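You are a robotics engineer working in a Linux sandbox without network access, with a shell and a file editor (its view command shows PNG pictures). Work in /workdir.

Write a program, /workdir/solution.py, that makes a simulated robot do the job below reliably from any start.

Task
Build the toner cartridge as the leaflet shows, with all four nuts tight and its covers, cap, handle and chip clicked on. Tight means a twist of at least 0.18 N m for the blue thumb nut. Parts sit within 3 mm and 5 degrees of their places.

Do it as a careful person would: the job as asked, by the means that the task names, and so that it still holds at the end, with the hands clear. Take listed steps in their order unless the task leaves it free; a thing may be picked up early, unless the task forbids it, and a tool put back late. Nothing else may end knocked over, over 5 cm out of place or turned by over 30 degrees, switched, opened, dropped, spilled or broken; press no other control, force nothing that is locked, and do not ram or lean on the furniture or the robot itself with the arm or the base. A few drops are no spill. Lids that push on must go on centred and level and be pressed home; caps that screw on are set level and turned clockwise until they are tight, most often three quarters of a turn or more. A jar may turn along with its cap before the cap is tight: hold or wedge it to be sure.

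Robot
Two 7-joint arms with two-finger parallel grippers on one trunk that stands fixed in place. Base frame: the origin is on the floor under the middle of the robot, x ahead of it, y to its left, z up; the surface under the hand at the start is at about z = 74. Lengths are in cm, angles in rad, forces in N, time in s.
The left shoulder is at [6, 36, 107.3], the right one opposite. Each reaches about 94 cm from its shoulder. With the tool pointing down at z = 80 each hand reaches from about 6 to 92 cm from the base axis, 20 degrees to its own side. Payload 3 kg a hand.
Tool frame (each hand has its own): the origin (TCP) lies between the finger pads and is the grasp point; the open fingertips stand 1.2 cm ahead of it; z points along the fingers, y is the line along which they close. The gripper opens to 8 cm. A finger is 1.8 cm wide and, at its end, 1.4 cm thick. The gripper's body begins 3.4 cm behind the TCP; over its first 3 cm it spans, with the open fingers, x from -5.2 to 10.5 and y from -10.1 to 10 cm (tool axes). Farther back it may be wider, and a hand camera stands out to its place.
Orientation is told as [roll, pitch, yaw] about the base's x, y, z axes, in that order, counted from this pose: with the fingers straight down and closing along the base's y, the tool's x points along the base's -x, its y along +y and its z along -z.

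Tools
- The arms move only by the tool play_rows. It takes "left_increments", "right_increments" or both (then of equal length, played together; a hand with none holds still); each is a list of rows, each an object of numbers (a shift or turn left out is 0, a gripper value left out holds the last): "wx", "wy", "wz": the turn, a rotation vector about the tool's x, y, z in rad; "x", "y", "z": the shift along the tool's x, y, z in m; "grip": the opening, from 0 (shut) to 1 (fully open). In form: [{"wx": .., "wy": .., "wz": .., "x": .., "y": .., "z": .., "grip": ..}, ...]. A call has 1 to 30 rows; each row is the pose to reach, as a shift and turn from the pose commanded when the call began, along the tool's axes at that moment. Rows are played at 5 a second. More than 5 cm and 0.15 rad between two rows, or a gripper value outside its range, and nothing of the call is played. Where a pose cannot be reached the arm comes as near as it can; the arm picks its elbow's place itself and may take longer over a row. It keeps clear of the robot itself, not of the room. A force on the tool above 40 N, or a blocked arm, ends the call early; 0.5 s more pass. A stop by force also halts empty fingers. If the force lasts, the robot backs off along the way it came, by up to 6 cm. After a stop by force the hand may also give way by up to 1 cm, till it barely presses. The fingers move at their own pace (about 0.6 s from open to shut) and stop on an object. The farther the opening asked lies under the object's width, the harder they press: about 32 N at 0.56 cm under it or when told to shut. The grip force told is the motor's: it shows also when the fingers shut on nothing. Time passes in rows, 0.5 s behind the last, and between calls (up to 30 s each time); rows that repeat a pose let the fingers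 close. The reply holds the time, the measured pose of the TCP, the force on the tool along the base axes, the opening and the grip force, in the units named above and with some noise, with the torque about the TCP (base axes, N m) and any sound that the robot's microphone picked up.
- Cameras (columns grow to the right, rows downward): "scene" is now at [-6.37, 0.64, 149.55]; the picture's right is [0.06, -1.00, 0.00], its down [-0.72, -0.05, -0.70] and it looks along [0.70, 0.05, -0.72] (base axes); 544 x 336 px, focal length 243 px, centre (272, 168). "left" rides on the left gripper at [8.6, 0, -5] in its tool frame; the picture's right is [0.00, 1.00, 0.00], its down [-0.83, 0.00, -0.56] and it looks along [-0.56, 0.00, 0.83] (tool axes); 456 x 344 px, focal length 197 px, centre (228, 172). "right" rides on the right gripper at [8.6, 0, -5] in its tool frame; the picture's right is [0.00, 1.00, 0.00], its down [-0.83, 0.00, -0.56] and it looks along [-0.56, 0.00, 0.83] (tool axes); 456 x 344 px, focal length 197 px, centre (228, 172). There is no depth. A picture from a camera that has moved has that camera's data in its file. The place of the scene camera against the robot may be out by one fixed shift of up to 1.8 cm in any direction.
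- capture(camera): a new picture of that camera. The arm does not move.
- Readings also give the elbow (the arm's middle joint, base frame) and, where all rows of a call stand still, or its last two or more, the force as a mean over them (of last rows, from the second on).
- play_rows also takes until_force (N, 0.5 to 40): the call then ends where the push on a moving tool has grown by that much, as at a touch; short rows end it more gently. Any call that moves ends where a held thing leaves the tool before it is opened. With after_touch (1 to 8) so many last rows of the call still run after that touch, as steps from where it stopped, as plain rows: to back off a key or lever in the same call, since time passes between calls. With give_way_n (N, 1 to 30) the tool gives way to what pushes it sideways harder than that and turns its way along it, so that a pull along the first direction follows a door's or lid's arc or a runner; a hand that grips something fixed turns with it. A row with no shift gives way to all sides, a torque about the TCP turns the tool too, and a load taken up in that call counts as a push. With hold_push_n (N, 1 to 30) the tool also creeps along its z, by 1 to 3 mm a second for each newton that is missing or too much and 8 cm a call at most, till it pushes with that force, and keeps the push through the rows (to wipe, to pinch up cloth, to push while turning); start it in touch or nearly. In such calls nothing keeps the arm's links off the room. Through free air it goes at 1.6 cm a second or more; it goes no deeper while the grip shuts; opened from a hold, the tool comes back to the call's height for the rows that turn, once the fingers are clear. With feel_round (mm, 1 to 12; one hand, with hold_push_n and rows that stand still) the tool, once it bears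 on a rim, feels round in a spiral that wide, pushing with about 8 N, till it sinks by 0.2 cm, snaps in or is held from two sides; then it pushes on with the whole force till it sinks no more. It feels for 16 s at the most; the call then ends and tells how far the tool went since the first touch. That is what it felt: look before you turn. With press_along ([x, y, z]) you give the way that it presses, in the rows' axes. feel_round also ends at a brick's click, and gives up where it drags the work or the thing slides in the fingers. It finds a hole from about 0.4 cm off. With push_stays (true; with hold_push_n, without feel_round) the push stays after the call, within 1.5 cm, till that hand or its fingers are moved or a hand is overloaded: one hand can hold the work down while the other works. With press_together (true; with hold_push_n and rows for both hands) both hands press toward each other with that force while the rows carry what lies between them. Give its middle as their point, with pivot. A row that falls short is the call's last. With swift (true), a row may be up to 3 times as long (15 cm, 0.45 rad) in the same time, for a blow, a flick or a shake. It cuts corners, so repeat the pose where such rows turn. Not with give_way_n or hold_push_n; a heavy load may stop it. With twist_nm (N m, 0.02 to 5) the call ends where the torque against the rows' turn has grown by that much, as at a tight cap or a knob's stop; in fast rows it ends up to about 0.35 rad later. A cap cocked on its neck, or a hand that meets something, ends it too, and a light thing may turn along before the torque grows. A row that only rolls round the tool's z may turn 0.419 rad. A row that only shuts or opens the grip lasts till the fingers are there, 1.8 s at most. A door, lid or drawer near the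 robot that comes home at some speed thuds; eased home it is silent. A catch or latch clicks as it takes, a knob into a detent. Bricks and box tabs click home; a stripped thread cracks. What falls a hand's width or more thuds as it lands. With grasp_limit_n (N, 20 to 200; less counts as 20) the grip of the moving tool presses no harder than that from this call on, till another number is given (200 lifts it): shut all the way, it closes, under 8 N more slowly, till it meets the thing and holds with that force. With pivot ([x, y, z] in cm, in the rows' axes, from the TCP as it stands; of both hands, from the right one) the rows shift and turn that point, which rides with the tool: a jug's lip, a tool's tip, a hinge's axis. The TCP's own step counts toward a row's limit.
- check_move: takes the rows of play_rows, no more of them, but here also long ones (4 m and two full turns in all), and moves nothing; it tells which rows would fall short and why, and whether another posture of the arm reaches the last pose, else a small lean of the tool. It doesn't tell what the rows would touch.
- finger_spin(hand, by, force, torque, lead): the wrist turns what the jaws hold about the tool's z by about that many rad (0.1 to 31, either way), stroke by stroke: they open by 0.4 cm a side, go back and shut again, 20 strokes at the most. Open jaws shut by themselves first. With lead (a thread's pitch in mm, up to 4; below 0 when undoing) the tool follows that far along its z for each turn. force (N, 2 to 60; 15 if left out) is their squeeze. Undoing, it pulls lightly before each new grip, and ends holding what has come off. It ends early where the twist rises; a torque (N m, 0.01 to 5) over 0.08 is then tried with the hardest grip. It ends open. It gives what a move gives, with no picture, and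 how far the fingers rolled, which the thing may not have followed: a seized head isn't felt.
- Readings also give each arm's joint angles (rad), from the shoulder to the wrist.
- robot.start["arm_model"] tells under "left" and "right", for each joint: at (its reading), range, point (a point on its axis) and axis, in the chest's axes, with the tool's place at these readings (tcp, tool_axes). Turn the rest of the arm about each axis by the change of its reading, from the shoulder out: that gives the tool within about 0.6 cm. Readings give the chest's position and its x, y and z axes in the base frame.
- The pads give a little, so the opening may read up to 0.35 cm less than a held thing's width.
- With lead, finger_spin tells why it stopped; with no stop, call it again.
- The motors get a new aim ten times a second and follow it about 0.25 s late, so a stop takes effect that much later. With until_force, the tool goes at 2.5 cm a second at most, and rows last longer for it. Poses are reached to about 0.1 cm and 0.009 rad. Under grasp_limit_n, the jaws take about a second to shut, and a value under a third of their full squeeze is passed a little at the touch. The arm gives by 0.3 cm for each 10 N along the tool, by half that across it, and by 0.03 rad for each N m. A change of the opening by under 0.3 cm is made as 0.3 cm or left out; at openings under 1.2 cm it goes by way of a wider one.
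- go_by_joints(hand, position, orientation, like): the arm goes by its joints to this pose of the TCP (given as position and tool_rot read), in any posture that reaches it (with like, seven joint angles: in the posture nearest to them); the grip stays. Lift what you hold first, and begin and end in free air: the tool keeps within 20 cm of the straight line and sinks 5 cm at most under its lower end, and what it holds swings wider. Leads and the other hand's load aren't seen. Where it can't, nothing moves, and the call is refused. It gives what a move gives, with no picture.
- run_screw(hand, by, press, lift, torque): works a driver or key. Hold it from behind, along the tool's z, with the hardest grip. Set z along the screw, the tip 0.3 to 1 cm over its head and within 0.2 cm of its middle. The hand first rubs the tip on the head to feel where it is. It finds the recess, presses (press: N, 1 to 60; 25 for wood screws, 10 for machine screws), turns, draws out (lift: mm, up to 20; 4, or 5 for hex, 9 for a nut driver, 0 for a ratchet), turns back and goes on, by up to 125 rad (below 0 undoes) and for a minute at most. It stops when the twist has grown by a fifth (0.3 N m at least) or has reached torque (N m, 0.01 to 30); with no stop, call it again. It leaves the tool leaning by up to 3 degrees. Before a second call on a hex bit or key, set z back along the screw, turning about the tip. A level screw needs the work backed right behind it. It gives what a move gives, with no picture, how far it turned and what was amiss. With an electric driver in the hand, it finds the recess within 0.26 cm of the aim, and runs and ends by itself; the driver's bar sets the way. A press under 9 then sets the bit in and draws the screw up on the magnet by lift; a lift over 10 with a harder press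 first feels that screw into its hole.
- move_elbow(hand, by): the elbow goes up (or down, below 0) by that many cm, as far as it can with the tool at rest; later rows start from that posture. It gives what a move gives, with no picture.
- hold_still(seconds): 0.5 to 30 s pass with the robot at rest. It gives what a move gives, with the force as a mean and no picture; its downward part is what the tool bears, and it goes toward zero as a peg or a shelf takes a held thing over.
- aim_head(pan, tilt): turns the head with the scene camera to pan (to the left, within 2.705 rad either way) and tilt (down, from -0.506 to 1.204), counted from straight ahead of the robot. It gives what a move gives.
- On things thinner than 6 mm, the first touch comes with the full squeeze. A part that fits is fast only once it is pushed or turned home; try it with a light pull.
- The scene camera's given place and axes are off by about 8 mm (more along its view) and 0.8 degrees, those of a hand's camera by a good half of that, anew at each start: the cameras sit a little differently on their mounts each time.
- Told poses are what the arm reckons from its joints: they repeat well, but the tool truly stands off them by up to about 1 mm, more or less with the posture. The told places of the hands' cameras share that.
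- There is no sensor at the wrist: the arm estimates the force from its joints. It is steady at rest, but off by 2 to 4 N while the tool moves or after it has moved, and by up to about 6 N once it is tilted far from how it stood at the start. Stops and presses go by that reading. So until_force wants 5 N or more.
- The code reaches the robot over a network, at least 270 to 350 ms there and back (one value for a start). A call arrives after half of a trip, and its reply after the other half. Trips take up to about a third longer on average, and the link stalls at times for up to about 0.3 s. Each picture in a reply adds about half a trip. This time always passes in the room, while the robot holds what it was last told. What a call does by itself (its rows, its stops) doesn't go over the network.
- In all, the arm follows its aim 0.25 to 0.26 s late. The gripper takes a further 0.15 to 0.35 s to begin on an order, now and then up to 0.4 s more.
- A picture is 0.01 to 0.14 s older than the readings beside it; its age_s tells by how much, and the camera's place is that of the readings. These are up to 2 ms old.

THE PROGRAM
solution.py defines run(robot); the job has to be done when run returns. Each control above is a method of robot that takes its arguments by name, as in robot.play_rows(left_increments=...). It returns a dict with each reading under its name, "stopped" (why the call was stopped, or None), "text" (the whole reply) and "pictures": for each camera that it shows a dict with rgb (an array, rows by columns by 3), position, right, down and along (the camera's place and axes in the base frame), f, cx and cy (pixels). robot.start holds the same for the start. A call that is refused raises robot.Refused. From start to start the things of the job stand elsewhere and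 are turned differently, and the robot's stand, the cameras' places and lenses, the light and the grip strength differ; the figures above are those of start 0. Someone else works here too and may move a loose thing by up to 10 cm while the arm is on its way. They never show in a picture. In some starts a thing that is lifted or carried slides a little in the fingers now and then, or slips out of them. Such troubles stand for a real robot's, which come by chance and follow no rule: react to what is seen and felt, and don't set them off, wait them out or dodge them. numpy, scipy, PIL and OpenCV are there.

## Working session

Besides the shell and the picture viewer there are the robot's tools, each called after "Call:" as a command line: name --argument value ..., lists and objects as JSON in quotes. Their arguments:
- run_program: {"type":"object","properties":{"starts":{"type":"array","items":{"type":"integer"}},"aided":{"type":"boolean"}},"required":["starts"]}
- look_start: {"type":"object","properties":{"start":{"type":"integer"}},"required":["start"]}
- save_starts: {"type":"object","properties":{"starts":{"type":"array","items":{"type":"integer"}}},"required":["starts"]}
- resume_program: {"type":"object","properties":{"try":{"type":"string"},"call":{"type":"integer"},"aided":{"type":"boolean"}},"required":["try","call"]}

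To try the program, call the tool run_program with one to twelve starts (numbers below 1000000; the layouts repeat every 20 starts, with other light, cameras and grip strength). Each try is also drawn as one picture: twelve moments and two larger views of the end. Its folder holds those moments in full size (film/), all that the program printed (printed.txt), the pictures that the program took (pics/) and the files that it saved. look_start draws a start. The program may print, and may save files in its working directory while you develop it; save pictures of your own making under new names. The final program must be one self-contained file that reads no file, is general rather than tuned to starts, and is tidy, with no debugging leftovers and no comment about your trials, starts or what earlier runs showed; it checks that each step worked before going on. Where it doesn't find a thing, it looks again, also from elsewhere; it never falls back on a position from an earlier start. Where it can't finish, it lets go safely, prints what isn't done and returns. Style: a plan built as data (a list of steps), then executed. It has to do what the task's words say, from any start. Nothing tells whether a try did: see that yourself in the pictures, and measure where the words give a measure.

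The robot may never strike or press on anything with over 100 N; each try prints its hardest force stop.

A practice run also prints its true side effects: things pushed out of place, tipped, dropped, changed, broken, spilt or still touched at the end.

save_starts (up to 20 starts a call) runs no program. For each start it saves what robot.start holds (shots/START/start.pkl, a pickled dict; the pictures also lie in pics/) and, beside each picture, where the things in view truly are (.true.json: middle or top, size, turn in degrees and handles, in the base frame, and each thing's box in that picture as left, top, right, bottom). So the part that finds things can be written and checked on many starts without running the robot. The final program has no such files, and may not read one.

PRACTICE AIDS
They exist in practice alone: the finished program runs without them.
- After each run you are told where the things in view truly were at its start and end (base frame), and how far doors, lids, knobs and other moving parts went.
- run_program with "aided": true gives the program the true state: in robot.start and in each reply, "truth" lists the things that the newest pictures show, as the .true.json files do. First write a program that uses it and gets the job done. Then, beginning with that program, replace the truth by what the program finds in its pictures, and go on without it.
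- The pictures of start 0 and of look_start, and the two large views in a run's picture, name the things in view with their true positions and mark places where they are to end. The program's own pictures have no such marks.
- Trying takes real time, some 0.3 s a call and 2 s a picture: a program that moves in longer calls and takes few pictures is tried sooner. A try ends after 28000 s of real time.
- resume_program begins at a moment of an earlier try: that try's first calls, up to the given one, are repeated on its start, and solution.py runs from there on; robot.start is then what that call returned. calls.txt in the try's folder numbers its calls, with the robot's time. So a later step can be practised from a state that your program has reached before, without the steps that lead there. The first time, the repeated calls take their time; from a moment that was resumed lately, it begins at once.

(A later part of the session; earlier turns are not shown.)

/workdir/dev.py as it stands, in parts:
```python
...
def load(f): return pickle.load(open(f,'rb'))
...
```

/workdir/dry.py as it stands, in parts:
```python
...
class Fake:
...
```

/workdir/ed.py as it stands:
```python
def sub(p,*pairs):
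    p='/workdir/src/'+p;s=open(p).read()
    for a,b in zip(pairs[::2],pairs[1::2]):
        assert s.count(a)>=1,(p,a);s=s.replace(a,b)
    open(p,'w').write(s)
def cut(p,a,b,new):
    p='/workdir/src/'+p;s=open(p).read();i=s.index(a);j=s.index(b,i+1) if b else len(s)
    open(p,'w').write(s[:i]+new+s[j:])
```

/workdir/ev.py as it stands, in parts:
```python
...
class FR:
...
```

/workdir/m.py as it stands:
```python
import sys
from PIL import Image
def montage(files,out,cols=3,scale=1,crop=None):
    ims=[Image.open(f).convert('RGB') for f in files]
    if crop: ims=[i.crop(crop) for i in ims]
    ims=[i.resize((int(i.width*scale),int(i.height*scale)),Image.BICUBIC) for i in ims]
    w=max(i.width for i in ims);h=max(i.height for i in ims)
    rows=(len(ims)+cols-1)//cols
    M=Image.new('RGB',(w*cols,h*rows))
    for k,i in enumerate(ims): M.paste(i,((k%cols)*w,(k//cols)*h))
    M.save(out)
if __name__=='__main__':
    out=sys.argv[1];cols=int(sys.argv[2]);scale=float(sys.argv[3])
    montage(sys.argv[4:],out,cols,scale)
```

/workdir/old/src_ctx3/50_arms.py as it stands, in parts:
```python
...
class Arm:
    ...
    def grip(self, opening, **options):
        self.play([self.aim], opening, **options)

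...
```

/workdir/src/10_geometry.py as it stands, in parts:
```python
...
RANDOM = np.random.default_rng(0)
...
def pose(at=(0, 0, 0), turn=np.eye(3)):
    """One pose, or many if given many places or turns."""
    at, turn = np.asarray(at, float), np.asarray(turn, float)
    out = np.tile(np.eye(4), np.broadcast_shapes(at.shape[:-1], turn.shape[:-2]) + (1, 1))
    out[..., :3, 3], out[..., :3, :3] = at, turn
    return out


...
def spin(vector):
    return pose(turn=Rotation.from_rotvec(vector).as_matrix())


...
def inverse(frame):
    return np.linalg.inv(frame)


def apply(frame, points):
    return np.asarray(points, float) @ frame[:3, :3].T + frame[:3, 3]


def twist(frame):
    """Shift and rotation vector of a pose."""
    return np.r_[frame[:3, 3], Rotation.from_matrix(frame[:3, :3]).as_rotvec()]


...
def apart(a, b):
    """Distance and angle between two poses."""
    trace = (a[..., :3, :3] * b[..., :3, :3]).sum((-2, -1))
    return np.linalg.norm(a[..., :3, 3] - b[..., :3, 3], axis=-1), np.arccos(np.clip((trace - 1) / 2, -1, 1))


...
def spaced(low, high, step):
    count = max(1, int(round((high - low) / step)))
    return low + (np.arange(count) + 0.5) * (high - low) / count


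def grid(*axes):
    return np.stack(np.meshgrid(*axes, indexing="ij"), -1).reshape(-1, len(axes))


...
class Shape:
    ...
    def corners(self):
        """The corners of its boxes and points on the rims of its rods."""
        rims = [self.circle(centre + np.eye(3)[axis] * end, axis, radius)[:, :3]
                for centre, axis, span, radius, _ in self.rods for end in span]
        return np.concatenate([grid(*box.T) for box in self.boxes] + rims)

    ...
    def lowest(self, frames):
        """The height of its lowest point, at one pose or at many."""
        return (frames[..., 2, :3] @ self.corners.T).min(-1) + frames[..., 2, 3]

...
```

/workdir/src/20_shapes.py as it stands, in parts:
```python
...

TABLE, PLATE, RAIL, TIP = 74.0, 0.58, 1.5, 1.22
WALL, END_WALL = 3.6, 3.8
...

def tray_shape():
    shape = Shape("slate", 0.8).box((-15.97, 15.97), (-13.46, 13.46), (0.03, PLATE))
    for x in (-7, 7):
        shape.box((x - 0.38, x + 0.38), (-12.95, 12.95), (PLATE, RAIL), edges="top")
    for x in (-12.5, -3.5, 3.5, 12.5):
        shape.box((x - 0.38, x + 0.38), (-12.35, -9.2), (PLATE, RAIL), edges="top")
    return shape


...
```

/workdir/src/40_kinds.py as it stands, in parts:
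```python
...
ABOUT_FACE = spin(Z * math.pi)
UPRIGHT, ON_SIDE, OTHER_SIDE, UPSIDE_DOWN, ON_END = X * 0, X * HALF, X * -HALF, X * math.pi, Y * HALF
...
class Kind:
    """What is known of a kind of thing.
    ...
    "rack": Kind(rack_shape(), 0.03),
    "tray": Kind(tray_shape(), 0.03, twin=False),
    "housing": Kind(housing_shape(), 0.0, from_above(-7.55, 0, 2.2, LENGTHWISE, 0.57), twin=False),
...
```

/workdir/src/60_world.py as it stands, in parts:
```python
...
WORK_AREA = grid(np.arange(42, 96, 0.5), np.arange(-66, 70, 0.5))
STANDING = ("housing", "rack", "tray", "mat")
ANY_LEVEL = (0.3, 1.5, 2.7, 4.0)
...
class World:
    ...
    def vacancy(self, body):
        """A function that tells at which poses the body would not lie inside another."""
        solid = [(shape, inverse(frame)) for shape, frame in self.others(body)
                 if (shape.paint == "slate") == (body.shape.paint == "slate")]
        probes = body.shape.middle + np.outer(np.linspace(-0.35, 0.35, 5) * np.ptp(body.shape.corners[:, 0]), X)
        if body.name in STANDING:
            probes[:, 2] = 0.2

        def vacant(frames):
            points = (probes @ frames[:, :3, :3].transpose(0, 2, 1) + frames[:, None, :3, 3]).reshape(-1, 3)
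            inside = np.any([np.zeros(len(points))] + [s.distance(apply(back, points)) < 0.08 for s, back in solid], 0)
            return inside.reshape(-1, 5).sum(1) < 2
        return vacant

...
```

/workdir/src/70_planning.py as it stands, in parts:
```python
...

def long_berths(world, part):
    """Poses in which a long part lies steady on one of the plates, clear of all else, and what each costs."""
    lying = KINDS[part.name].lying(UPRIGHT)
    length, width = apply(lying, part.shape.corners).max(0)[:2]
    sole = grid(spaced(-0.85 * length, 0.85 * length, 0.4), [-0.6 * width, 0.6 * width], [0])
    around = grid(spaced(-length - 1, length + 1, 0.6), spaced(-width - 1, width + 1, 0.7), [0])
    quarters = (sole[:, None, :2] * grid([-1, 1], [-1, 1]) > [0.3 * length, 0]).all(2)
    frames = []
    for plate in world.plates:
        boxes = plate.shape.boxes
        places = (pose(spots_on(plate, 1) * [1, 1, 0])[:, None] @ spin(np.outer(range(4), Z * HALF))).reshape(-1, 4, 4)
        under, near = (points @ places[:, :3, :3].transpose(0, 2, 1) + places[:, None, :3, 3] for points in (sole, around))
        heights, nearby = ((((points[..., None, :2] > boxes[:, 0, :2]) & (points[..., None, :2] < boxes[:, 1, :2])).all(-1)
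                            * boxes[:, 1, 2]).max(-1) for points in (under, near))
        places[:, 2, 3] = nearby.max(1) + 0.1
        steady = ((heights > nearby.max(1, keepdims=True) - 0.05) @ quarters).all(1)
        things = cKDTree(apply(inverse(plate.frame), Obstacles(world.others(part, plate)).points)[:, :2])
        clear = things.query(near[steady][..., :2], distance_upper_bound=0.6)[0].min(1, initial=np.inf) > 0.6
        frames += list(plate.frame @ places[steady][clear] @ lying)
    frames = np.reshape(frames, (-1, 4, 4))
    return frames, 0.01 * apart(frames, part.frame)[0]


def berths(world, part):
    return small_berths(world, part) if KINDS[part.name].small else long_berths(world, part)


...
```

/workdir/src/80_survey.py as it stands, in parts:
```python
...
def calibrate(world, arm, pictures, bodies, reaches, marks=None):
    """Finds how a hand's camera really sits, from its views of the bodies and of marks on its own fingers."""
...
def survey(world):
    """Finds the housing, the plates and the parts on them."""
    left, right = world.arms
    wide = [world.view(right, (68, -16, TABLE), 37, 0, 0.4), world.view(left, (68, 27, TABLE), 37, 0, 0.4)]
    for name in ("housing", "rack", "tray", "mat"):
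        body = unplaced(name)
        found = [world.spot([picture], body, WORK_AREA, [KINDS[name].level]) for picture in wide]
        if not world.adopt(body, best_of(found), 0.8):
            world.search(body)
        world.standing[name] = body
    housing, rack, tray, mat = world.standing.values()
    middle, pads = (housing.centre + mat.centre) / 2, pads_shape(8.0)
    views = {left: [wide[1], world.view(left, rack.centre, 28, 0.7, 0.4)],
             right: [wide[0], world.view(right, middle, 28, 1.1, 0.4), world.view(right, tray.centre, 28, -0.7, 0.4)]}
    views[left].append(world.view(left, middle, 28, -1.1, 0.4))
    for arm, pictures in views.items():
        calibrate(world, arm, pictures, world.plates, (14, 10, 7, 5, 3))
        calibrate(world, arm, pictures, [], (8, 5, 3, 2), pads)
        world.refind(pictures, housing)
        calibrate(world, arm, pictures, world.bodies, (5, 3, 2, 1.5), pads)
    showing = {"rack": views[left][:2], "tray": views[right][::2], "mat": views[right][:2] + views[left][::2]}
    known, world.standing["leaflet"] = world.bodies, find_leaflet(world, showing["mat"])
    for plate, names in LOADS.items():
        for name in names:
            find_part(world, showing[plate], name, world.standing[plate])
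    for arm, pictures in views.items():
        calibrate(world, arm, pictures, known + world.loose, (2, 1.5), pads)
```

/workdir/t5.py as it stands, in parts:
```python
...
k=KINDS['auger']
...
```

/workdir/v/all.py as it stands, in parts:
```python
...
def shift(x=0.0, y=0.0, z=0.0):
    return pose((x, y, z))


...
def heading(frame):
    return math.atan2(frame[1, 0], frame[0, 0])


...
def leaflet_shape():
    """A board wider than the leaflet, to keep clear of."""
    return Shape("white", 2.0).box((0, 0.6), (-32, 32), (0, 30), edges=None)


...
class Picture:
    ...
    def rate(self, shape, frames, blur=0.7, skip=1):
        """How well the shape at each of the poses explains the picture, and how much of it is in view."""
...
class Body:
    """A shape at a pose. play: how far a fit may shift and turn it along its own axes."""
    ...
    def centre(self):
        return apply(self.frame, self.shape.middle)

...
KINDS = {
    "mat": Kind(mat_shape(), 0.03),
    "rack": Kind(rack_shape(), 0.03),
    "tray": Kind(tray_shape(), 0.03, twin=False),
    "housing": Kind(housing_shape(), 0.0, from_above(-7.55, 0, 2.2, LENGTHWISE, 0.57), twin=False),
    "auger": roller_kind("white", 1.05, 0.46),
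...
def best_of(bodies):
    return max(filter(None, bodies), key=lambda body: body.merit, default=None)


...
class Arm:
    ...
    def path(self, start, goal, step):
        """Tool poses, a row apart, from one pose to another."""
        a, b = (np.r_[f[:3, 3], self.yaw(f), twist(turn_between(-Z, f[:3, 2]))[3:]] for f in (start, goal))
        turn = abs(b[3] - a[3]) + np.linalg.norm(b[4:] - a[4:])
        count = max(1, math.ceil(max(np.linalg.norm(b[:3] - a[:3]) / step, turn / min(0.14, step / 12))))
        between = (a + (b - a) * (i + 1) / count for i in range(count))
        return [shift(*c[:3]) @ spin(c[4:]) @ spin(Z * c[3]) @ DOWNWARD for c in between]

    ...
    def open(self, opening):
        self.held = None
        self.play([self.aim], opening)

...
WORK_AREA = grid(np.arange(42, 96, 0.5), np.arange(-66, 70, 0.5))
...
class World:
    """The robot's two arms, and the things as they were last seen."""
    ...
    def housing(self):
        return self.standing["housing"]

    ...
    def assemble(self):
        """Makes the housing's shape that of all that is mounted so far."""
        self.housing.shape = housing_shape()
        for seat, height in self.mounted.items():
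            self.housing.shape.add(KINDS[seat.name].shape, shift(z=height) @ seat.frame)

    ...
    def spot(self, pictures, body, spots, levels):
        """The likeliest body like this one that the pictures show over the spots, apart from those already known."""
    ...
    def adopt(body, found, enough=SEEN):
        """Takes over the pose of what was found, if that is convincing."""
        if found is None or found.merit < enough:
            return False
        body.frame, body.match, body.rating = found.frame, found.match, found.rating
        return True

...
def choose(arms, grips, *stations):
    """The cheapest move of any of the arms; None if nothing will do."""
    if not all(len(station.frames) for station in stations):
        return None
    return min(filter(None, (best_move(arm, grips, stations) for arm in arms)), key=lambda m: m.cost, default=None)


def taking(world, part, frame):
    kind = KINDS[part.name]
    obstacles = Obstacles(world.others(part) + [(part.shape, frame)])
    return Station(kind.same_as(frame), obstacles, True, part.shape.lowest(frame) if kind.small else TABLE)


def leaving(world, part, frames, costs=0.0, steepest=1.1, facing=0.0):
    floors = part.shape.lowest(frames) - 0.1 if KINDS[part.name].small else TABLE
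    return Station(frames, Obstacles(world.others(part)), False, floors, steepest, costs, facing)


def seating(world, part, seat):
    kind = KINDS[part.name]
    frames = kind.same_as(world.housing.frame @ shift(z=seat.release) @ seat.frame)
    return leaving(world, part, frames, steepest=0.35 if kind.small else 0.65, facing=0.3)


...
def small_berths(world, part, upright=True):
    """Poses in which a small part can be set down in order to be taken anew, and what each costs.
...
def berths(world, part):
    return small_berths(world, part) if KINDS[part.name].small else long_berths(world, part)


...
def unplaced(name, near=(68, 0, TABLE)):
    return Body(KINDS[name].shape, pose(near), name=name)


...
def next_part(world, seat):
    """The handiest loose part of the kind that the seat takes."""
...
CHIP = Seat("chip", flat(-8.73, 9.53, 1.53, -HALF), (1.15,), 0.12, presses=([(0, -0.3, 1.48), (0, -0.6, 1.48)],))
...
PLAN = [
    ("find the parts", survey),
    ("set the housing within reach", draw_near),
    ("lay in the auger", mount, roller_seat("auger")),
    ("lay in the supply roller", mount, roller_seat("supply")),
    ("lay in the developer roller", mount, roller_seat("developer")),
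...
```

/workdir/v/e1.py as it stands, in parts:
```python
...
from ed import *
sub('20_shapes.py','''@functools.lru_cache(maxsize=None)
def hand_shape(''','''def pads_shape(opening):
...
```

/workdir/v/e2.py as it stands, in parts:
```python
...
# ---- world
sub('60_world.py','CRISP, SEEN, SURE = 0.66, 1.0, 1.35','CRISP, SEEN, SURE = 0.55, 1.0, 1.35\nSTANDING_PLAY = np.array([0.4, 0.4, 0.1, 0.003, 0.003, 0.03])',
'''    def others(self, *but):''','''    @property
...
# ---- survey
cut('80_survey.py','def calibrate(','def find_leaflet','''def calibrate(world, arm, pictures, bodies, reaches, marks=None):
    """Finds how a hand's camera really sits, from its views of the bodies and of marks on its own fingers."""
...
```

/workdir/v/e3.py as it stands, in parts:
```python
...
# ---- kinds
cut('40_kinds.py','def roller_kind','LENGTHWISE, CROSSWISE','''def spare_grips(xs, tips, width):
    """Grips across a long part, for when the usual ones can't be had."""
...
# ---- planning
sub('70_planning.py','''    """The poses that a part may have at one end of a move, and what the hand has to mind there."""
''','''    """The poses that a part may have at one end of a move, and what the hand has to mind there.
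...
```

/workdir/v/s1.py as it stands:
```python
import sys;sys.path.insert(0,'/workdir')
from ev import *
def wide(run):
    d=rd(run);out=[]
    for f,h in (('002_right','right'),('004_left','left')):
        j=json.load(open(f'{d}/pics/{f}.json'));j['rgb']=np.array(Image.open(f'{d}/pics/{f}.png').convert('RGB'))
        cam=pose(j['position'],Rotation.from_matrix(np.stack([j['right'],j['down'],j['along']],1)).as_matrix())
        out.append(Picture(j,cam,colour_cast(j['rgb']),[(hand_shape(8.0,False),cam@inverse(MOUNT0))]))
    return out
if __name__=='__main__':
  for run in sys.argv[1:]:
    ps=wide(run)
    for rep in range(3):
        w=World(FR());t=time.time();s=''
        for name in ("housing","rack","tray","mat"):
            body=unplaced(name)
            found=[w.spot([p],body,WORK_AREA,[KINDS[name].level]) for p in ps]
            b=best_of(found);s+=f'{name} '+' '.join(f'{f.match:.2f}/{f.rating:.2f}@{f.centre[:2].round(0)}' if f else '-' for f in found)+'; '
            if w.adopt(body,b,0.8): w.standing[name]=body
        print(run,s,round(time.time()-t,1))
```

```bash
cd /workdir && export OMP_NUM_THREADS=1 OPENBLAS_NUM_THREADS=1 && cat > v/s2.py <<'E'
import sys;sys.path.insert(0,'/workdir');sys.path.insert(0,'/workdir/v')
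from s1 import *
for run in sys.argv[1:]:
    ps=wide(run);w=World(FR())
    for name in ("housing","rack","mat"):
        body=unplaced(name)
        if w.adopt(body,best_of([w.spot([p],body,WORK_AREA,[KINDS[name].level]) for p in ps]),0.8): w.standing[name]=body
    body=unplaced('tray');s=''
    for rep in range(5):
        f=w.spot(ps[:1],body,WORK_AREA,[.03]);s+=f'{f.match:.2f}/{f.rating:.2f}@{f.centre.round(1)}{heading(f.frame):.2f} ' if f else '- '
    f=w.spot(ps[1:],body,WORK_AREA,[.03]);print(run,[round(float(b.merit),2) for b in w.bodies],s,'L',f and round(f.merit,2),flush=True)
E
(python3 v/s2.py 20_30 20_31 20_32 20_33 20_34 > v/o1.txt &  python3 v/s2.py 20_35 20_36 20_37 20_38 20_39 > v/o2.txt; wait); cat v/o1.txt v/o2.txt
```

```text
20_30 [2.01, 1.84, 1.83] 0.68/0.59@[ 64.7 -28.7  75.4]-0.12 0.69/0.59@[ 64.7 -28.7  75.4]-0.12 0.54/0.63@[ 64.7 -28.7  74.7]-0.11 0.66/0.57@[ 64.7 -28.7  75.4]3.03 0.66/0.57@[ 64.7 -28.7  75.4]3.03  L 0.64
20_31 [1.79, 1.59, 1.86] 0.70/0.53@[ 64.9 -17.3  74.6]-0.01 0.69/0.53@[ 64.9 -17.3  74.6]-0.01 0.70/0.54@[ 64.9 -17.3  74.6]-0.01 0.69/0.53@[ 64.9 -17.3  74.6]-0.01 0.69/0.53@[ 64.9 -17.3  74.6]-0.01  L 1.18
20_32 [1.89, 1.68, 1.99] 0.68/0.58@[ 63.7 -29.3  74.7]3.11 0.67/0.58@[ 63.7 -29.3  74.7]3.11 0.67/0.58@[ 63.7 -29.3  74.7]3.11 0.67/0.58@[ 63.7 -29.3  74.7]3.11 0.67/0.58@[ 63.7 -29.3  74.7]3.11  L 1.5
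20_33 [1.96, 1.86, 1.75] 0.68/0.57@[ 65.  -27.7  73.7]-3.14 0.68/0.57@[ 65.  -27.7  73.7]-3.14 0.68/0.57@[ 65.  -27.7  73.7]-3.14 0.68/0.57@[ 65.  -27.7  73.7]-3.14 0.68/0.58@[ 65.  -27.7  73.7]-3.14  L 1.05
20_34 [1.77, 1.84, 1.91] 0.63/0.48@[ 68.8 -33.7  74.6]3.07 0.63/0.49@[ 68.8 -33.7  74.6]3.07 0.64/0.50@[ 68.7 -33.6  74.7]3.07 0.64/0.49@[ 68.8 -33.7  74.6]3.07 0.64/0.49@[ 68.7 -33.6  74.7]3.07  L 0.65
20_35 [2.01, 1.72, 1.86] 0.69/0.53@[ 63.9 -30.3  74.2]-3.06 0.69/0.53@[ 63.9 -30.3  74.2]-3.06 0.69/0.53@[ 63.9 -30.3  74.2]-3.06 0.69/0.53@[ 63.9 -30.3  74.2]-3.06 0.69/0.53@[ 63.9 -30.3  74.2]-3.06  L 0.7
20_36 [1.83, 1.76, 1.91] 0.67/0.50@[ 62.5 -33.3  75.5]-0.03 0.49/0.29@[ 64.7 -35.9  76. ]1.55 0.61/0.55@[ 62.5 -33.4  75.2]-0.03 0.64/0.53@[ 62.6 -33.3  75.4]-0.02 0.49/0.28@[ 64.7 -35.9  76.1]1.55  L 0.77
20_37 [1.9, 1.77, 1.94] 0.67/0.43@[ 64.8 -29.2  74.8]3.13 0.68/0.43@[ 64.8 -29.2  74.8]3.13 0.67/0.43@[ 64.8 -29.2  74.8]3.13 0.68/0.43@[ 64.8 -29.2  74.8]3.13 0.68/0.43@[ 64.8 -29.2  74.8]3.13  L 0.57
20_38 [1.91, 1.68, 1.97] 0.63/0.51@[ 64.2 -24.5  75.3]-3.12 0.63/0.51@[ 64.2 -24.5  75.3]-3.12 0.63/0.51@[ 64.2 -24.5  75.3]-3.12 0.63/0.51@[ 64.2 -24.5  75.3]-3.12 0.63/0.51@[ 64.2 -24.5  75.3]-3.12  L 0.79
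20_39 [1.93, 1.83, 2.04] 0.71/0.54@[ 66.6 -30.   74.4]3.09 0.71/0.54@[ 66.6 -30.   74.4]3.09 0.71/0.54@[ 66.6 -30.   74.4]3.09 0.71/0.53@[ 66.6 -30.   74.4]3.09 0.71/0.53@[ 66.6 -30.   74.4]3.09  L 0.55
```

```bash
cd /workdir && export OMP_NUM_THREADS=1 OPENBLAS_NUM_THREADS=1 && cat > v/s3.py <<'E'
import sys;sys.path.insert(0,'/workdir');sys.path.insert(0,'/workdir/v')
from s1 import *
for run in sys.argv[1:]:
    ps=wide(run);w=World(FR());s=''
    for name in ("housing","rack","mat","tray"):
        body=unplaced(name);fs=[(p,w.spot([p],body,WORK_AREA,[KINDS[name].level])) for p in ps]
        s+=name+' '+' '.join(f'{f.merit:.2f}*{p.rate(f.shape,f.frame[None])[1][0]:.2f}@{f.centre[:2].round(0)}' if f else '-' for p,f in fs)+'; '
        if w.adopt(body,best_of(f for p,f in fs),0.8): w.standing[name]=body
    print(run,s,flush=True)
E
(python3 v/s3.py 20_30 20_31 20_32 20_33 20_34 > v/o1.txt &  python3 v/s3.py 20_35 20_36 20_37 20_38 20_39 > v/o2.txt; wait); cat v/o1.txt v/o2.txt; python3 - <<'E'
import json,glob
for n in range(20):
    t=json.load(open(glob.glob(f'/workdir/shots/{n}/pics/*scene*.true.json')[0]))
    t=t if isinstance(t,list) else t.get('things',t)
    if n==0: print([q['name'] for q in t])
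    print(n,[(q['name'][:6],q.get('centre'),q.get('turn')) for q in t if any(k in q['name'] for k in('tray','rack','mat'))])
E
```

```text
20_30 housing 2.00*0.97@[72.  3.] 2.01*1.00@[72.  3.]; rack 1.13*1.00@[ 64. -29.] 1.84*1.00@[65. 35.]; mat 1.83*1.00@[54.  4.] 1.80*1.00@[55.  4.]; tray 1.27*1.00@[ 65. -29.] 0.74*0.72@[48.  4.]; 
20_31 housing 1.70*0.83@[75. 14.] 1.79*0.84@[76. 14.]; rack 1.13*1.00@[ 65. -17.] 1.59*0.98@[64. 45.]; mat 1.73*0.84@[54. 14.] 1.86*1.00@[55. 14.]; tray 1.23*1.00@[ 65. -17.] 0.96*1.00@[61. 46.]; 
20_32 housing 1.85*0.91@[75.  7.] 1.89*0.97@[74.  7.]; rack 1.18*1.00@[ 64. -29.] 1.77*1.00@[62. 36.]; mat 1.98*1.00@[55.  4.] 1.67*0.98@[54.  4.]; tray 1.25*1.00@[ 64. -29.] 1.10*0.97@[52. 36.]; 
20_33 housing 1.96*0.98@[73.  4.] 1.81*0.95@[73.  4.]; rack 1.17*0.98@[ 65. -28.] 1.86*1.00@[65. 36.]; mat 1.73*1.00@[54.  3.] 1.75*0.98@[55.  3.]; tray 1.25*0.98@[ 65. -28.] 0.91*1.00@[62. 35.]; 
20_34 housing 1.77*0.91@[77. -2.] 1.76*0.81@[78. -2.]; rack 1.12*0.94@[ 69. -34.] 1.84*0.98@[70. 31.]; mat 1.91*1.00@[59. -2.] 1.44*0.94@[60. -1.]; tray 1.12*0.95@[ 69. -34.] 0.58*1.00@[68. 10.]; 
20_35 housing 1.90*1.00@[72.  5.] 2.01*1.00@[71.  5.]; rack 1.17*1.00@[ 64. -30.] 1.72*1.00@[65. 35.]; mat 1.86*1.00@[54.  4.] 1.84*1.00@[54.  4.]; tray 1.22*1.00@[ 64. -30.] 0.86*0.58@[43.  4.]; 
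20_36 housing 1.83*0.95@[74. -2.] 1.62*0.84@[74. -2.]; rack 1.16*1.00@[ 63. -33.] 1.76*1.00@[65. 30.]; mat 1.90*1.00@[53. -1.] 1.76*0.86@[54. -1.]; tray 1.16*1.00@[ 63. -33.] 0.91*0.45@[46. -3.]; 
20_37 housing 1.87*1.00@[72.  2.] 1.90*0.95@[72.  2.]; rack 1.09*1.00@[ 65. -29.] 1.77*1.00@[64. 35.]; mat 1.94*1.00@[55.  4.] 1.86*1.00@[54.  3.]; tray 0.96*1.00@[ 65. -29.] 0.56*0.78@[50.  4.]; 
20_38 housing 1.80*0.86@[75. 10.] 1.92*0.94@[75. 10.]; rack 1.03*1.00@[ 64. -24.] 1.68*1.00@[65. 40.]; mat 1.77*0.98@[54.  9.] 1.98*1.00@[54.  9.]; tray 1.13*1.00@[ 64. -24.] 1.06*1.00@[62. 39.]; 
20_39 housing 1.87*0.97@[72.  0.] 1.93*0.95@[71.  1.]; rack 1.19*1.00@[ 67. -30.] 1.83*0.98@[66. 36.]; mat 1.86*1.00@[55.  3.] 1.96*0.98@[54.  4.]; tray 1.24*0.98@[ 67. -30.] 0.87*0.69@[46.  1.]; 
['cartridge housing', 'toner auger', 'supply roller', 'developer roller', 'imaging drum', 'charge roller', 'metering bar', 'bearing bar', 'bearing bar', 'hopper lid', 'drum guard', 'blue thumb nut', 'blue thumb nut', 'blue thumb nut', 'blue thumb nut', 'filler cap']
0 []
1 []
2 []
3 []
4 []
5 []
6 []
7 []
8 []
9 []
10 []
11 []
12 []
13 []
14 []
15 []
16 []
17 []
18 []
19 []
```

```bash
cd /workdir && export OMP_NUM_THREADS=1 OPENBLAS_NUM_THREADS=1 && cp -r src old/src_ctx6
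cat > v/e4.py <<'E'
import sys;sys.path.insert(0,'/workdir')
from ed import *
sub('60_world.py','''        if body.name in STANDING:
            probes[:, 2] = 0.2

        def vacant(frames):
            points = (probes @ frames[:, :3, :3].transpose(0, 2, 1) + frames[:, None, :3, 3]).reshape(-1, 3)
''','''        if body.name in STANDING:
            probes[:, 1] = np.array([-0.35, 0.35, 0, -0.35, 0.35]) * np.ptp(body.shape.corners[:, 1])

        def vacant(frames):
            points = apply_each(frames, probes).reshape(-1, 3)
            if body.name in STANDING:
                points[:, 2] = TABLE + 0.2
''')
sub('10_geometry.py','''def twist(frame):''','''def apply_each(frames, points):
    """The same points in each of many frames."""
    return points @ frames[:, :3, :3].transpose(0, 2, 1) + frames[:, None, :3, 3]


def twist(frame):''')
sub('60_world.py','STANDING = ("housing", "rack", "tray", "mat")','STANDING = ("housing", "rack", "mat", "tray")')
sub('80_survey.py','''    for name in ("housing", "rack", "tray", "mat"):
        body = unplaced(name)
        found = [world.spot([picture], body, WORK_AREA, [KINDS[name].level]) for picture in wide]
''','''    world.standing, world.loose = {}, []
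    for name in STANDING:
        body = unplaced(name)
        found = [world.spot([picture], body, WORK_AREA, [KINDS[name].level]) for picture in 3 * wide]
''','''    housing, rack, tray, mat = world.standing.values()
''','''    housing, rack, mat, tray = world.standing.values()
''','''    for arm, pictures in views.items():
        calibrate(world, arm, pictures, known + world.loose, (2, 1.5), pads)
''','''    if sum(apply(inverse(tray.frame), part.centre)[1] for part in world.loose if part.name == "bar") > 0:
        tray.frame = tray.frame @ ABOUT_FACE
    for arm, pictures in views.items():
        calibrate(world, arm, pictures, known + world.loose, (2, 1.5), pads)
''')
sub('40_kinds.py','Kind(tray_shape(), 0.03, twin=False)','Kind(tray_shape(), 0.03)')
sub('20_shapes.py','''def tray_shape():
''','''def tray_shape():
    """Its short rails carry the bearing bars."""
''')
cut('70_planning.py','def long_berths','def berths','''def relief(world, part):
    """A function that tells how high over the table things stand at given points; loose things count as towers."""
    def cells(points):
        return tuple(np.clip((points[..., i] - start) * 4, 0, 599).astype(int) for i, start in enumerate((30, -75)))

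    heights = np.zeros((600, 600))
    heights[:cells(np.array([TABLE_EDGE, 0]))[0]] = 50
    for body in world.bodies:
        if body is not part:
            points = apply(body.frame, np.r_[body.shape.skin[:, :3], body.shape.lines[:, :3]])
            np.maximum.at(heights, cells(points), 50 if body in world.loose else points[:, 2] - TABLE)
    heights = ndimage.grey_closing(heights, 5)
    return lambda points: heights[cells(points)]


def long_berths(world, part):
    """Poses in which a long part lies steady and clear of all else, and what each costs."""
    lying, height_at = KINDS[part.name].lying(UPRIGHT), relief(world, part)
    length, width = apply(lying, part.shape.corners).max(0)[:2]
    sole = grid(spaced(-0.9 * length, 0.9 * length, 0.3), [-0.6 * width, 0.6 * width], [0])
    around = grid(spaced(-length - 1, length + 1, 0.4), spaced(-width - 1, width + 1, 0.4), [0])
    quarters = (sole[:, None, :2] * grid([-1, 1], [-1, 1]) > [0.3 * length, 0]).all(2)
    spots, frames = pose(grid(np.arange(48, 80, 1.3), np.arange(-45, 50, 1.7), [0])), []
    for yaw in np.arange(12) * math.pi / 6:
        places = spots @ spin(Z * yaw)
        levels = height_at(apply_each(places, around)).max(1)
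        steady = ((height_at(apply_each(places, sole)) > levels[:, None] - 0.08) @ quarters).all(1)
        places[:, 2, 3] = TABLE + levels + 0.1
        frames.append(places[steady & (levels < END_WALL)] @ lying)
    frames = RANDOM.permutation(np.concatenate(frames))[:2500]
    return frames, 0.01 * apart(frames, part.frame)[0] + 0.2 * np.abs(part.shape.lowest(frames) - TABLE - PLATE)


''')
sub('20_shapes.py','TABLE, PLATE, RAIL, TIP = 74.0, 0.58, 1.5, 1.22','TABLE, TABLE_EDGE, PLATE, RAIL, TIP = 74.0, 46.0, 0.58, 1.5, 1.22')
E
python3 v/e4.py && python3 - <<'E'
import pickle,glob
for n in range(30,40):
    s=pickle.load(open(f'/workdir/runs/020_start{n}/states.pkl','rb'))
    if n!=37: d=s[1]['snap'];pickle.dump(d['standing']+d['loose'],open(f'/workdir/v/world{n}.pkl','wb'))
E
(python3 dry.py 28 25 20 > v/o1.txt 2>&1 &  python3 dry.py 29 30 31 > v/o2.txt 2>&1; wait); cat v/o1.txt v/o2.txt | cut -c1-250
```

```text
28 set the housing within reach: 19s cpu 0.6 ['l~ c0.39 w0.57 lean0.00/0.00']
28 lay in the auger: 28s cpu 0.3 ['l> c1.67 w2.1 lean0.00/0.00']
28 lay in the supply roller: 28s cpu 0.2 ['l> c1.58 w1.6 lean0.00/0.10']
28 lay in the developer roller: 28s cpu 0.2 ['l> c1.17 w2.0 lean0.00/0.00']
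28 lay in the charge roller: 28s cpu 0.3 ['l> c1.60 w1.3 lean0.00/0.10']
28 lay in the drum: 28s cpu 0.2 ['l> c1.37 w2.4 lean0.00/0.00']
28 put on the left bearing bar: 58s cpu 0.9 ['r~ c1.77 w1.4 lean0.00/0.00', 'l> c0.98 w1.4 lean0.00/0.00']
28 put on the right bearing bar: 31s cpu 0.2 ['r> c1.11 w1.4 lean0.10/0.10']
28 click on the hopper lid: 28s cpu 0.2 ['r> c1.54 w6.4 lean0.00/0.00']
28 put on the metering bar: 33s cpu 0.2 ['r> c3.60 w1.4 lean0.20/0.20']
28 put on nut 1: 24s cpu 0.3 ['r> c0.74 w2.6 lean0.00/0.00']
28 put on nut 2: 23s cpu 0.3 ['r> c0.49 w2.6 lean0.00/0.00']
28 put on nut 3: 28s cpu 0.4 ['l> c0.49 w2.6 lean0.00/0.00']
28 put on nut 4: 24s cpu 0.3 ['l> c0.51 w2.6 lean0.00/0.00']
28 tighten nut 1: 91s cpu 0.1 ['r held']
28 tighten nut 2: 76s cpu 0.0 ['r held']
28 tighten nut 3: 94s cpu 0.1 ['l held']
28 tighten nut 4: 76s cpu 0.0 ['l held']
28 click on the drum guard: 56s cpu 1.4 ['r~ c2.26 w5.94 lean0.00/0.00', 'l> c1.31 w5.94 lean0.00/0.00']
28 click on the chip: 44s cpu 0.8 ['l~ c4.49 w2.58 lean0.79/0.53', 'l> c1.37 w2.58 lean0.00/0.00']
28 click on the handle: 47s cpu 0.7 ['l~ c3.02 w7.16 lean0.79/0.53', 'l> c0.63 w7.16 lean0.00/0.00']
28 click on the cap: 23s cpu 0.3 ['l> c0.92 w2.58 lean0.00/0.00']
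28 total 914 calls 338 looks 136 cpu 8 route 4
25 put on the left bearing bar: 58s cpu 0.8 ['r~ c1.73 w1.4 lean0.00/0.00', 'l> c0.96 w1.4 lean0.00/0.00']
  no hand can move the bar on
  no hand can move the bar on
  no hand can move the bar on
  no hand can move the bar on
  no hand can move the bar on
  no hand can move the bar on
  no hand can move the bar on
  no hand can move the bar on
  no hand can move the bar on
25 put on the right bearing bar FAILED the bar is not home []
25 put on nut 3: 47s cpu 3.6 ['l~ c2.73 w2.6 lean0.05/0.65', 'l> c0.56 w2.6 lean0.00/0.00']
25 click on the chip: 56s cpu 0.8 ['r~ c4.40 w2.58 lean0.79/0.53', 'l> c1.38 w2.58 lean0.00/0.00']
25 total 895 calls 326 looks 140 cpu 13 route 9
  no hand can move the chip on
  no hand can move the chip on
  no hand can move the chip on
  no hand can move the chip on
  no hand can move the chip on
  no hand can move the chip on
  no hand can move the chip on
  no hand can move the chip on
  no hand can move the chip on
20 click on the chip FAILED the chip is not home []
20 click on the handle: 48s cpu 0.6 ['l~ c3.55 w7.16 lean0.79/0.53', 'l> c0.72 w7.16 lean0.00/0.00']
20 total 848 calls 304 looks 137 cpu 11 route 7
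29 set the housing within reach: 18s cpu 0.7 ['l~ c0.39 w0.57 lean0.00/0.00']
29 lay in the auger: 28s cpu 0.3 ['l> c1.69 w2.1 lean0.00/0.00']
29 lay in the supply roller: 28s cpu 0.3 ['l> c1.60 w1.6 lean0.00/0.10']
29 lay in the developer roller: 28s cpu 0.2 ['l> c1.18 w2.0 lean0.00/0.00']
29 lay in the charge roller: 28s cpu 0.2 ['l> c1.66 w1.3 lean0.00/0.20']
29 lay in the drum: 28s cpu 0.3 ['l> c1.56 w2.4 lean0.00/0.00']
29 put on the left bearing bar: 35s cpu 0.2 ['r> c3.87 w1.4 lean0.30/0.30']
29 put on the right bearing bar: 30s cpu 0.2 ['r> c0.66 w1.4 lean0.00/0.00']
29 click on the hopper lid: 28s cpu 0.2 ['r> c1.23 w6.4 lean0.00/0.00']
29 put on the metering bar: 32s cpu 0.3 ['r> c2.95 w1.4 lean0.00/0.00']
29 put on nut 1: 24s cpu 0.4 ['r> c0.57 w2.6 lean0.00/0.00']
29 put on nut 2: 23s cpu 0.3 ['r> c0.50 w2.6 lean0.00/0.00']
29 put on nut 3: 27s cpu 0.3 ['l> c0.47 w2.6 lean0.00/0.00']
29 put on nut 4: 23s cpu 0.3 ['l> c0.46 w2.6 lean0.00/0.00']
29 tighten nut 1: 92s cpu 0.1 ['r held']
29 tighten nut 2: 76s cpu 0.0 ['r held']
29 tighten nut 3: 93s cpu 0.1 ['l held']
29 tighten nut 4: 76s cpu 0.0 ['l held']
29 click on the drum guard: 33s cpu 0.2 ['r> c2.52 w5.94 lean0.40/0.40']
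29 click on the chip FAILED the chip is not home ['l~ c2.08 w2.58 lean0.15/0.13', 'l~ c1.24 w2.58 lean0.00/0.00', 'l~ c1.22 w2.58 lean0.00/0.00', 'l~ c1.23 w2.58 lean0.00/0.00', 'l~ c1.24 w2.58 lean0.00/0.00', 'l~ c1.23 w2.58 lean0.00/0.00', 'l~ c1.2
29 click on the handle: 45s cpu 1.0 ['l~ c2.88 w7.16 lean0.52/0.79', 'l> c0.61 w7.16 lean0.00/0.00']
29 click on the cap: 23s cpu 0.3 ['l> c0.93 w2.58 lean0.00/0.00']
29 total 971 calls 384 looks 148 cpu 10 route 5
30 click on the chip: 52s cpu 0.8 ['r~ c4.32 w2.58 lean0.79/0.53', 'r> c1.35 w2.58 lean0.00/0.00']
30 click on the handle: 45s cpu 1.4 ['r~ c3.59 w7.16 lean0.74/0.53', 'r> c0.63 w7.16 lean0.00/0.00']
30 total 852 calls 308 looks 128 cpu 6 route 3
31 put on the left bearing bar: 65s cpu 1.6 ['r~ c2.25 w1.4 lean0.00/0.00', 'l> c0.98 w1.4 lean0.00/0.00']
31 click on the handle: 44s cpu 1.1 ['l~ c3.02 w7.16 lean0.39/0.92', 'l> c0.62 w7.16 lean0.00/0.00']
31 total 884 calls 319 looks 130 cpu 8 route 3
```

```bash
cd /workdir && export OMP_NUM_THREADS=1 OPENBLAS_NUM_THREADS=1 && python3 m.py v/m.png 3 1.1 runs/0*_start25/pics/002_right.png runs/017_start20/pics/002_right.png runs/019_start29/pics/002_right.png 2>&1 | tail -1; ls -d runs/*start2[059]; python3 - <<'E'
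import pickle,numpy as np
np.set_printoptions(precision=2,suppress=True,linewidth=170)
for n in (25,20,29):
    for name,f in pickle.load(open(f'/workdir/v/world{n}.pkl','rb')):
        if name in('housing','bar','chip','tray','mat'): print(n,name,f[:3,3],f[:3,0],f[:3,2])
E
```

```text
runs/016_start20
runs/016_start25
runs/016_start29
runs/017_start20
runs/019_start25
runs/019_start29
25 housing [72.9   6.28 74.  ] [ 0.99 -0.12 -0.  ] [0. 0. 1.]
25 tray [ 66.84 -25.39  74.  ] [-1.    0.06 -0.  ] [0. 0. 1.]
25 mat [54.38  8.71 74.  ] [1. 0. 0.] [-0. -0.  1.]
25 bar [ 58.25 -36.08  75.58] [ 1.   -0.06 -0.01] [0.03 0.44 0.9 ]
25 bar [ 74.1  -36.62  75.67] [ 1.   -0.06 -0.  ] [0. 0. 1.]
25 chip [50.86 17.77 75.22] [0.1  0.99 0.  ] [-0.99  0.1   0.  ]
20 housing [72.27  7.8  74.  ] [ 1.    0.04 -0.  ] [ 0. -0.  1.]
20 tray [ 63.6 -24.7  74. ] [1.   0.07 0.  ] [-0. -0.  1.]
20 mat [54.03  8.89 74.  ] [-1.    0.01 -0.  ] [-0.  0.  1.]
20 bar [ 56.42 -36.04  75.55] [1.   0.07 0.  ] [-0.  0.  1.]
20 bar [ 72.34 -34.87  75.57] [ 1.    0.07 -0.  ] [0. 0. 1.]
20 chip [48.82 14.89 76.07] [-0.98 -0.21  0.  ] [-0. -0. -1.]
29 housing [76.59  3.82 74.  ] [ 1.    0.01 -0.  ] [ 0. -0.  1.]
29 tray [ 71.42 -29.31  74.  ] [-1.    0.02  0.  ] [0. 0. 1.]
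29 mat [59.32  3.8  74.  ] [1. 0. 0.] [-0. -0.  1.]
29 bar [ 63.24 -39.98  75.47] [ 1.   -0.02  0.  ] [-0.  0.  1.]
29 bar [ 79.22 -40.29  75.48] [ 1.   -0.02  0.  ] [-0.  0.  1.]
29 chip [57.25 17.66 75.35] [-0.93 -0.35  0.15] [-0.38  0.84 -0.38]
```

View /workdir/v/m.png

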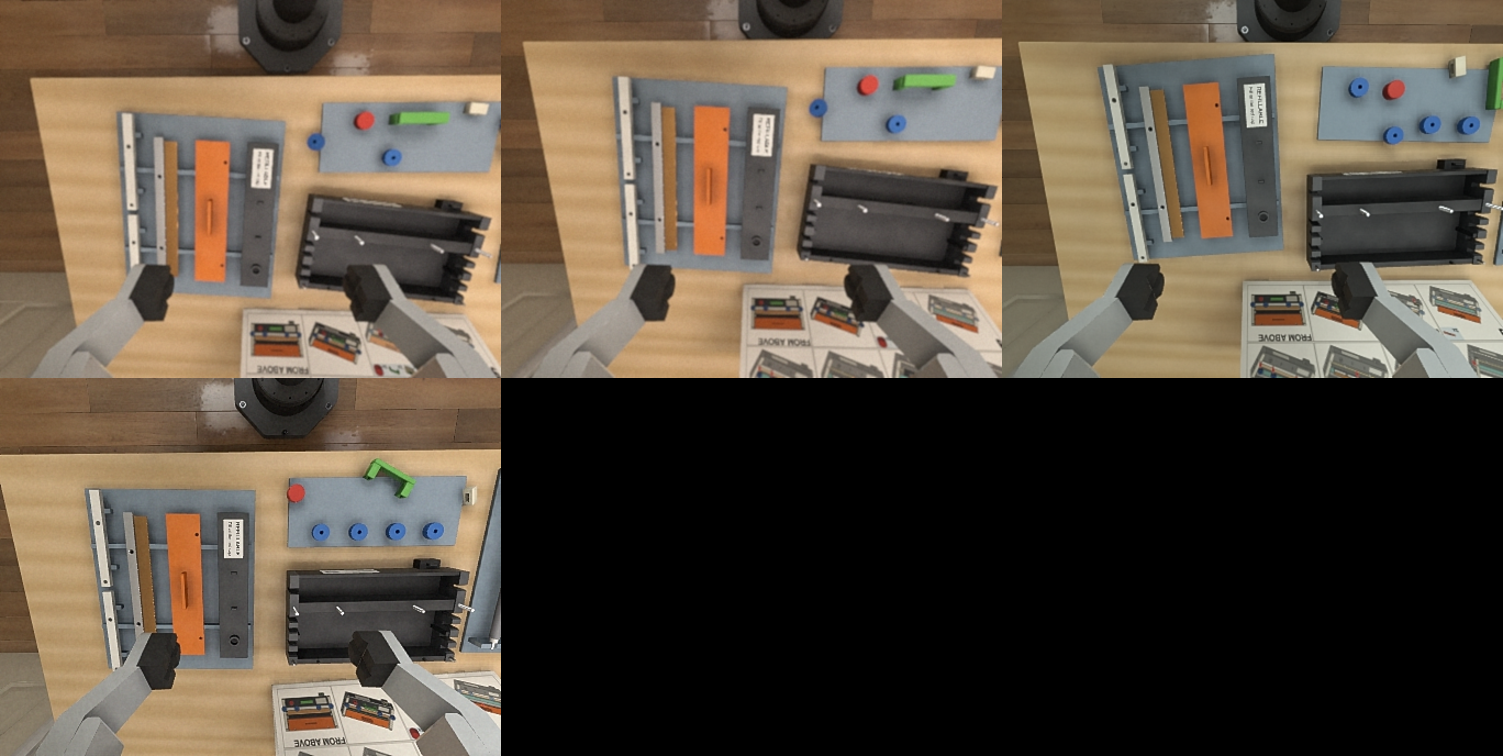

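```bash
cd /workdir && export OMP_NUM_THREADS=1 OPENBLAS_NUM_THREADS=1 && cat > v/p1.py <<'E'
import sys;sys.path.insert(0,'/workdir')
from dry import *
def world(n,upto=20):
    r=Fake(n);w=World(r)
    for name,f in load(f'v/world{n}.pkl'):
        b=Body(leaflet_shape() if name=='leaflet' else KINDS[name].shape,f,name=name)
        if name in STANDING+('leaflet',): w.standing[name]=b
        else: w.loose.append(b)
    w.housing.frame=shift(-min(max(w.housing.frame[0,3]-72,0),3.8))@w.housing.frame
    for t,sk,*a in PLAN[2:upto]:
        if sk is mount: w.loose.remove(next_part(w,a[0]));w.mounted[a[0]]=0
    w.assemble();return w
if __name__=='__main__':
  for n in map(int,sys.argv[1:]):
    w=world(n);p=next_part(w,CHIP);k=KINDS['chip'];home=seating(w,p,CHIP)
    m=choose(w.arms,k.grips,home);print(n,'home',m and (m.cost,m.arm.name,m.grip.width),w.housing.frame[:3,3])
    fr,c=small_berths(w,p,False);print(len(fr),np.unique(fr[:,:2,3].round(-0)//3*3,axis=0).tolist())
    for i in range(0,len(fr),18):
        f=fr[i+6];p.frame=shift(z=-.1)@f;here=taking(w,p,p.frame);u,cu=berths(w,p)
        m=choose(w.arms,k.grips,here,leaving(w,p,u,cu));m0=choose(w.arms,k.grips,here)
        print(f[:3,3],f[:3,2],m and round(m.cost,2),m0 and round(m0.cost,2))
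E
python3 v/p1.py 29
```

```text
29 home (np.float64(1.194472144043186), 'left', 2.58) [72.793  3.821 74.   ]
144 [[57.0, 12.0], [57.0, 15.0], [63.0, 24.0], [63.0, 30.0], [63.0, 36.0], [69.0, 24.0], [69.0, 30.0], [75.0, 24.0], [75.0, 30.0]]
[64.519 26.125 75.24 ] [-1.  0.  0.] None 0.92
[69.595 26.037 75.24 ] [-1.  0.  0.] None None
[64.607 31.199 75.24 ] [-1.  0.  0.] None 0.93
[57.715 14.594 75.24 ] [-1.  0.  0.] 5.05 0.91
[69.683 31.111 75.24 ] [-1.  0.  0.] 5.07 0.94
[74.671 25.949 75.24 ] [-1.  0.  0.] None 1.27
[64.695 36.274 75.24 ] [-1.  0.  0.] None 0.94
[74.759 31.023 75.24 ] [-1.  0.  0.] 5.07 0.95
```

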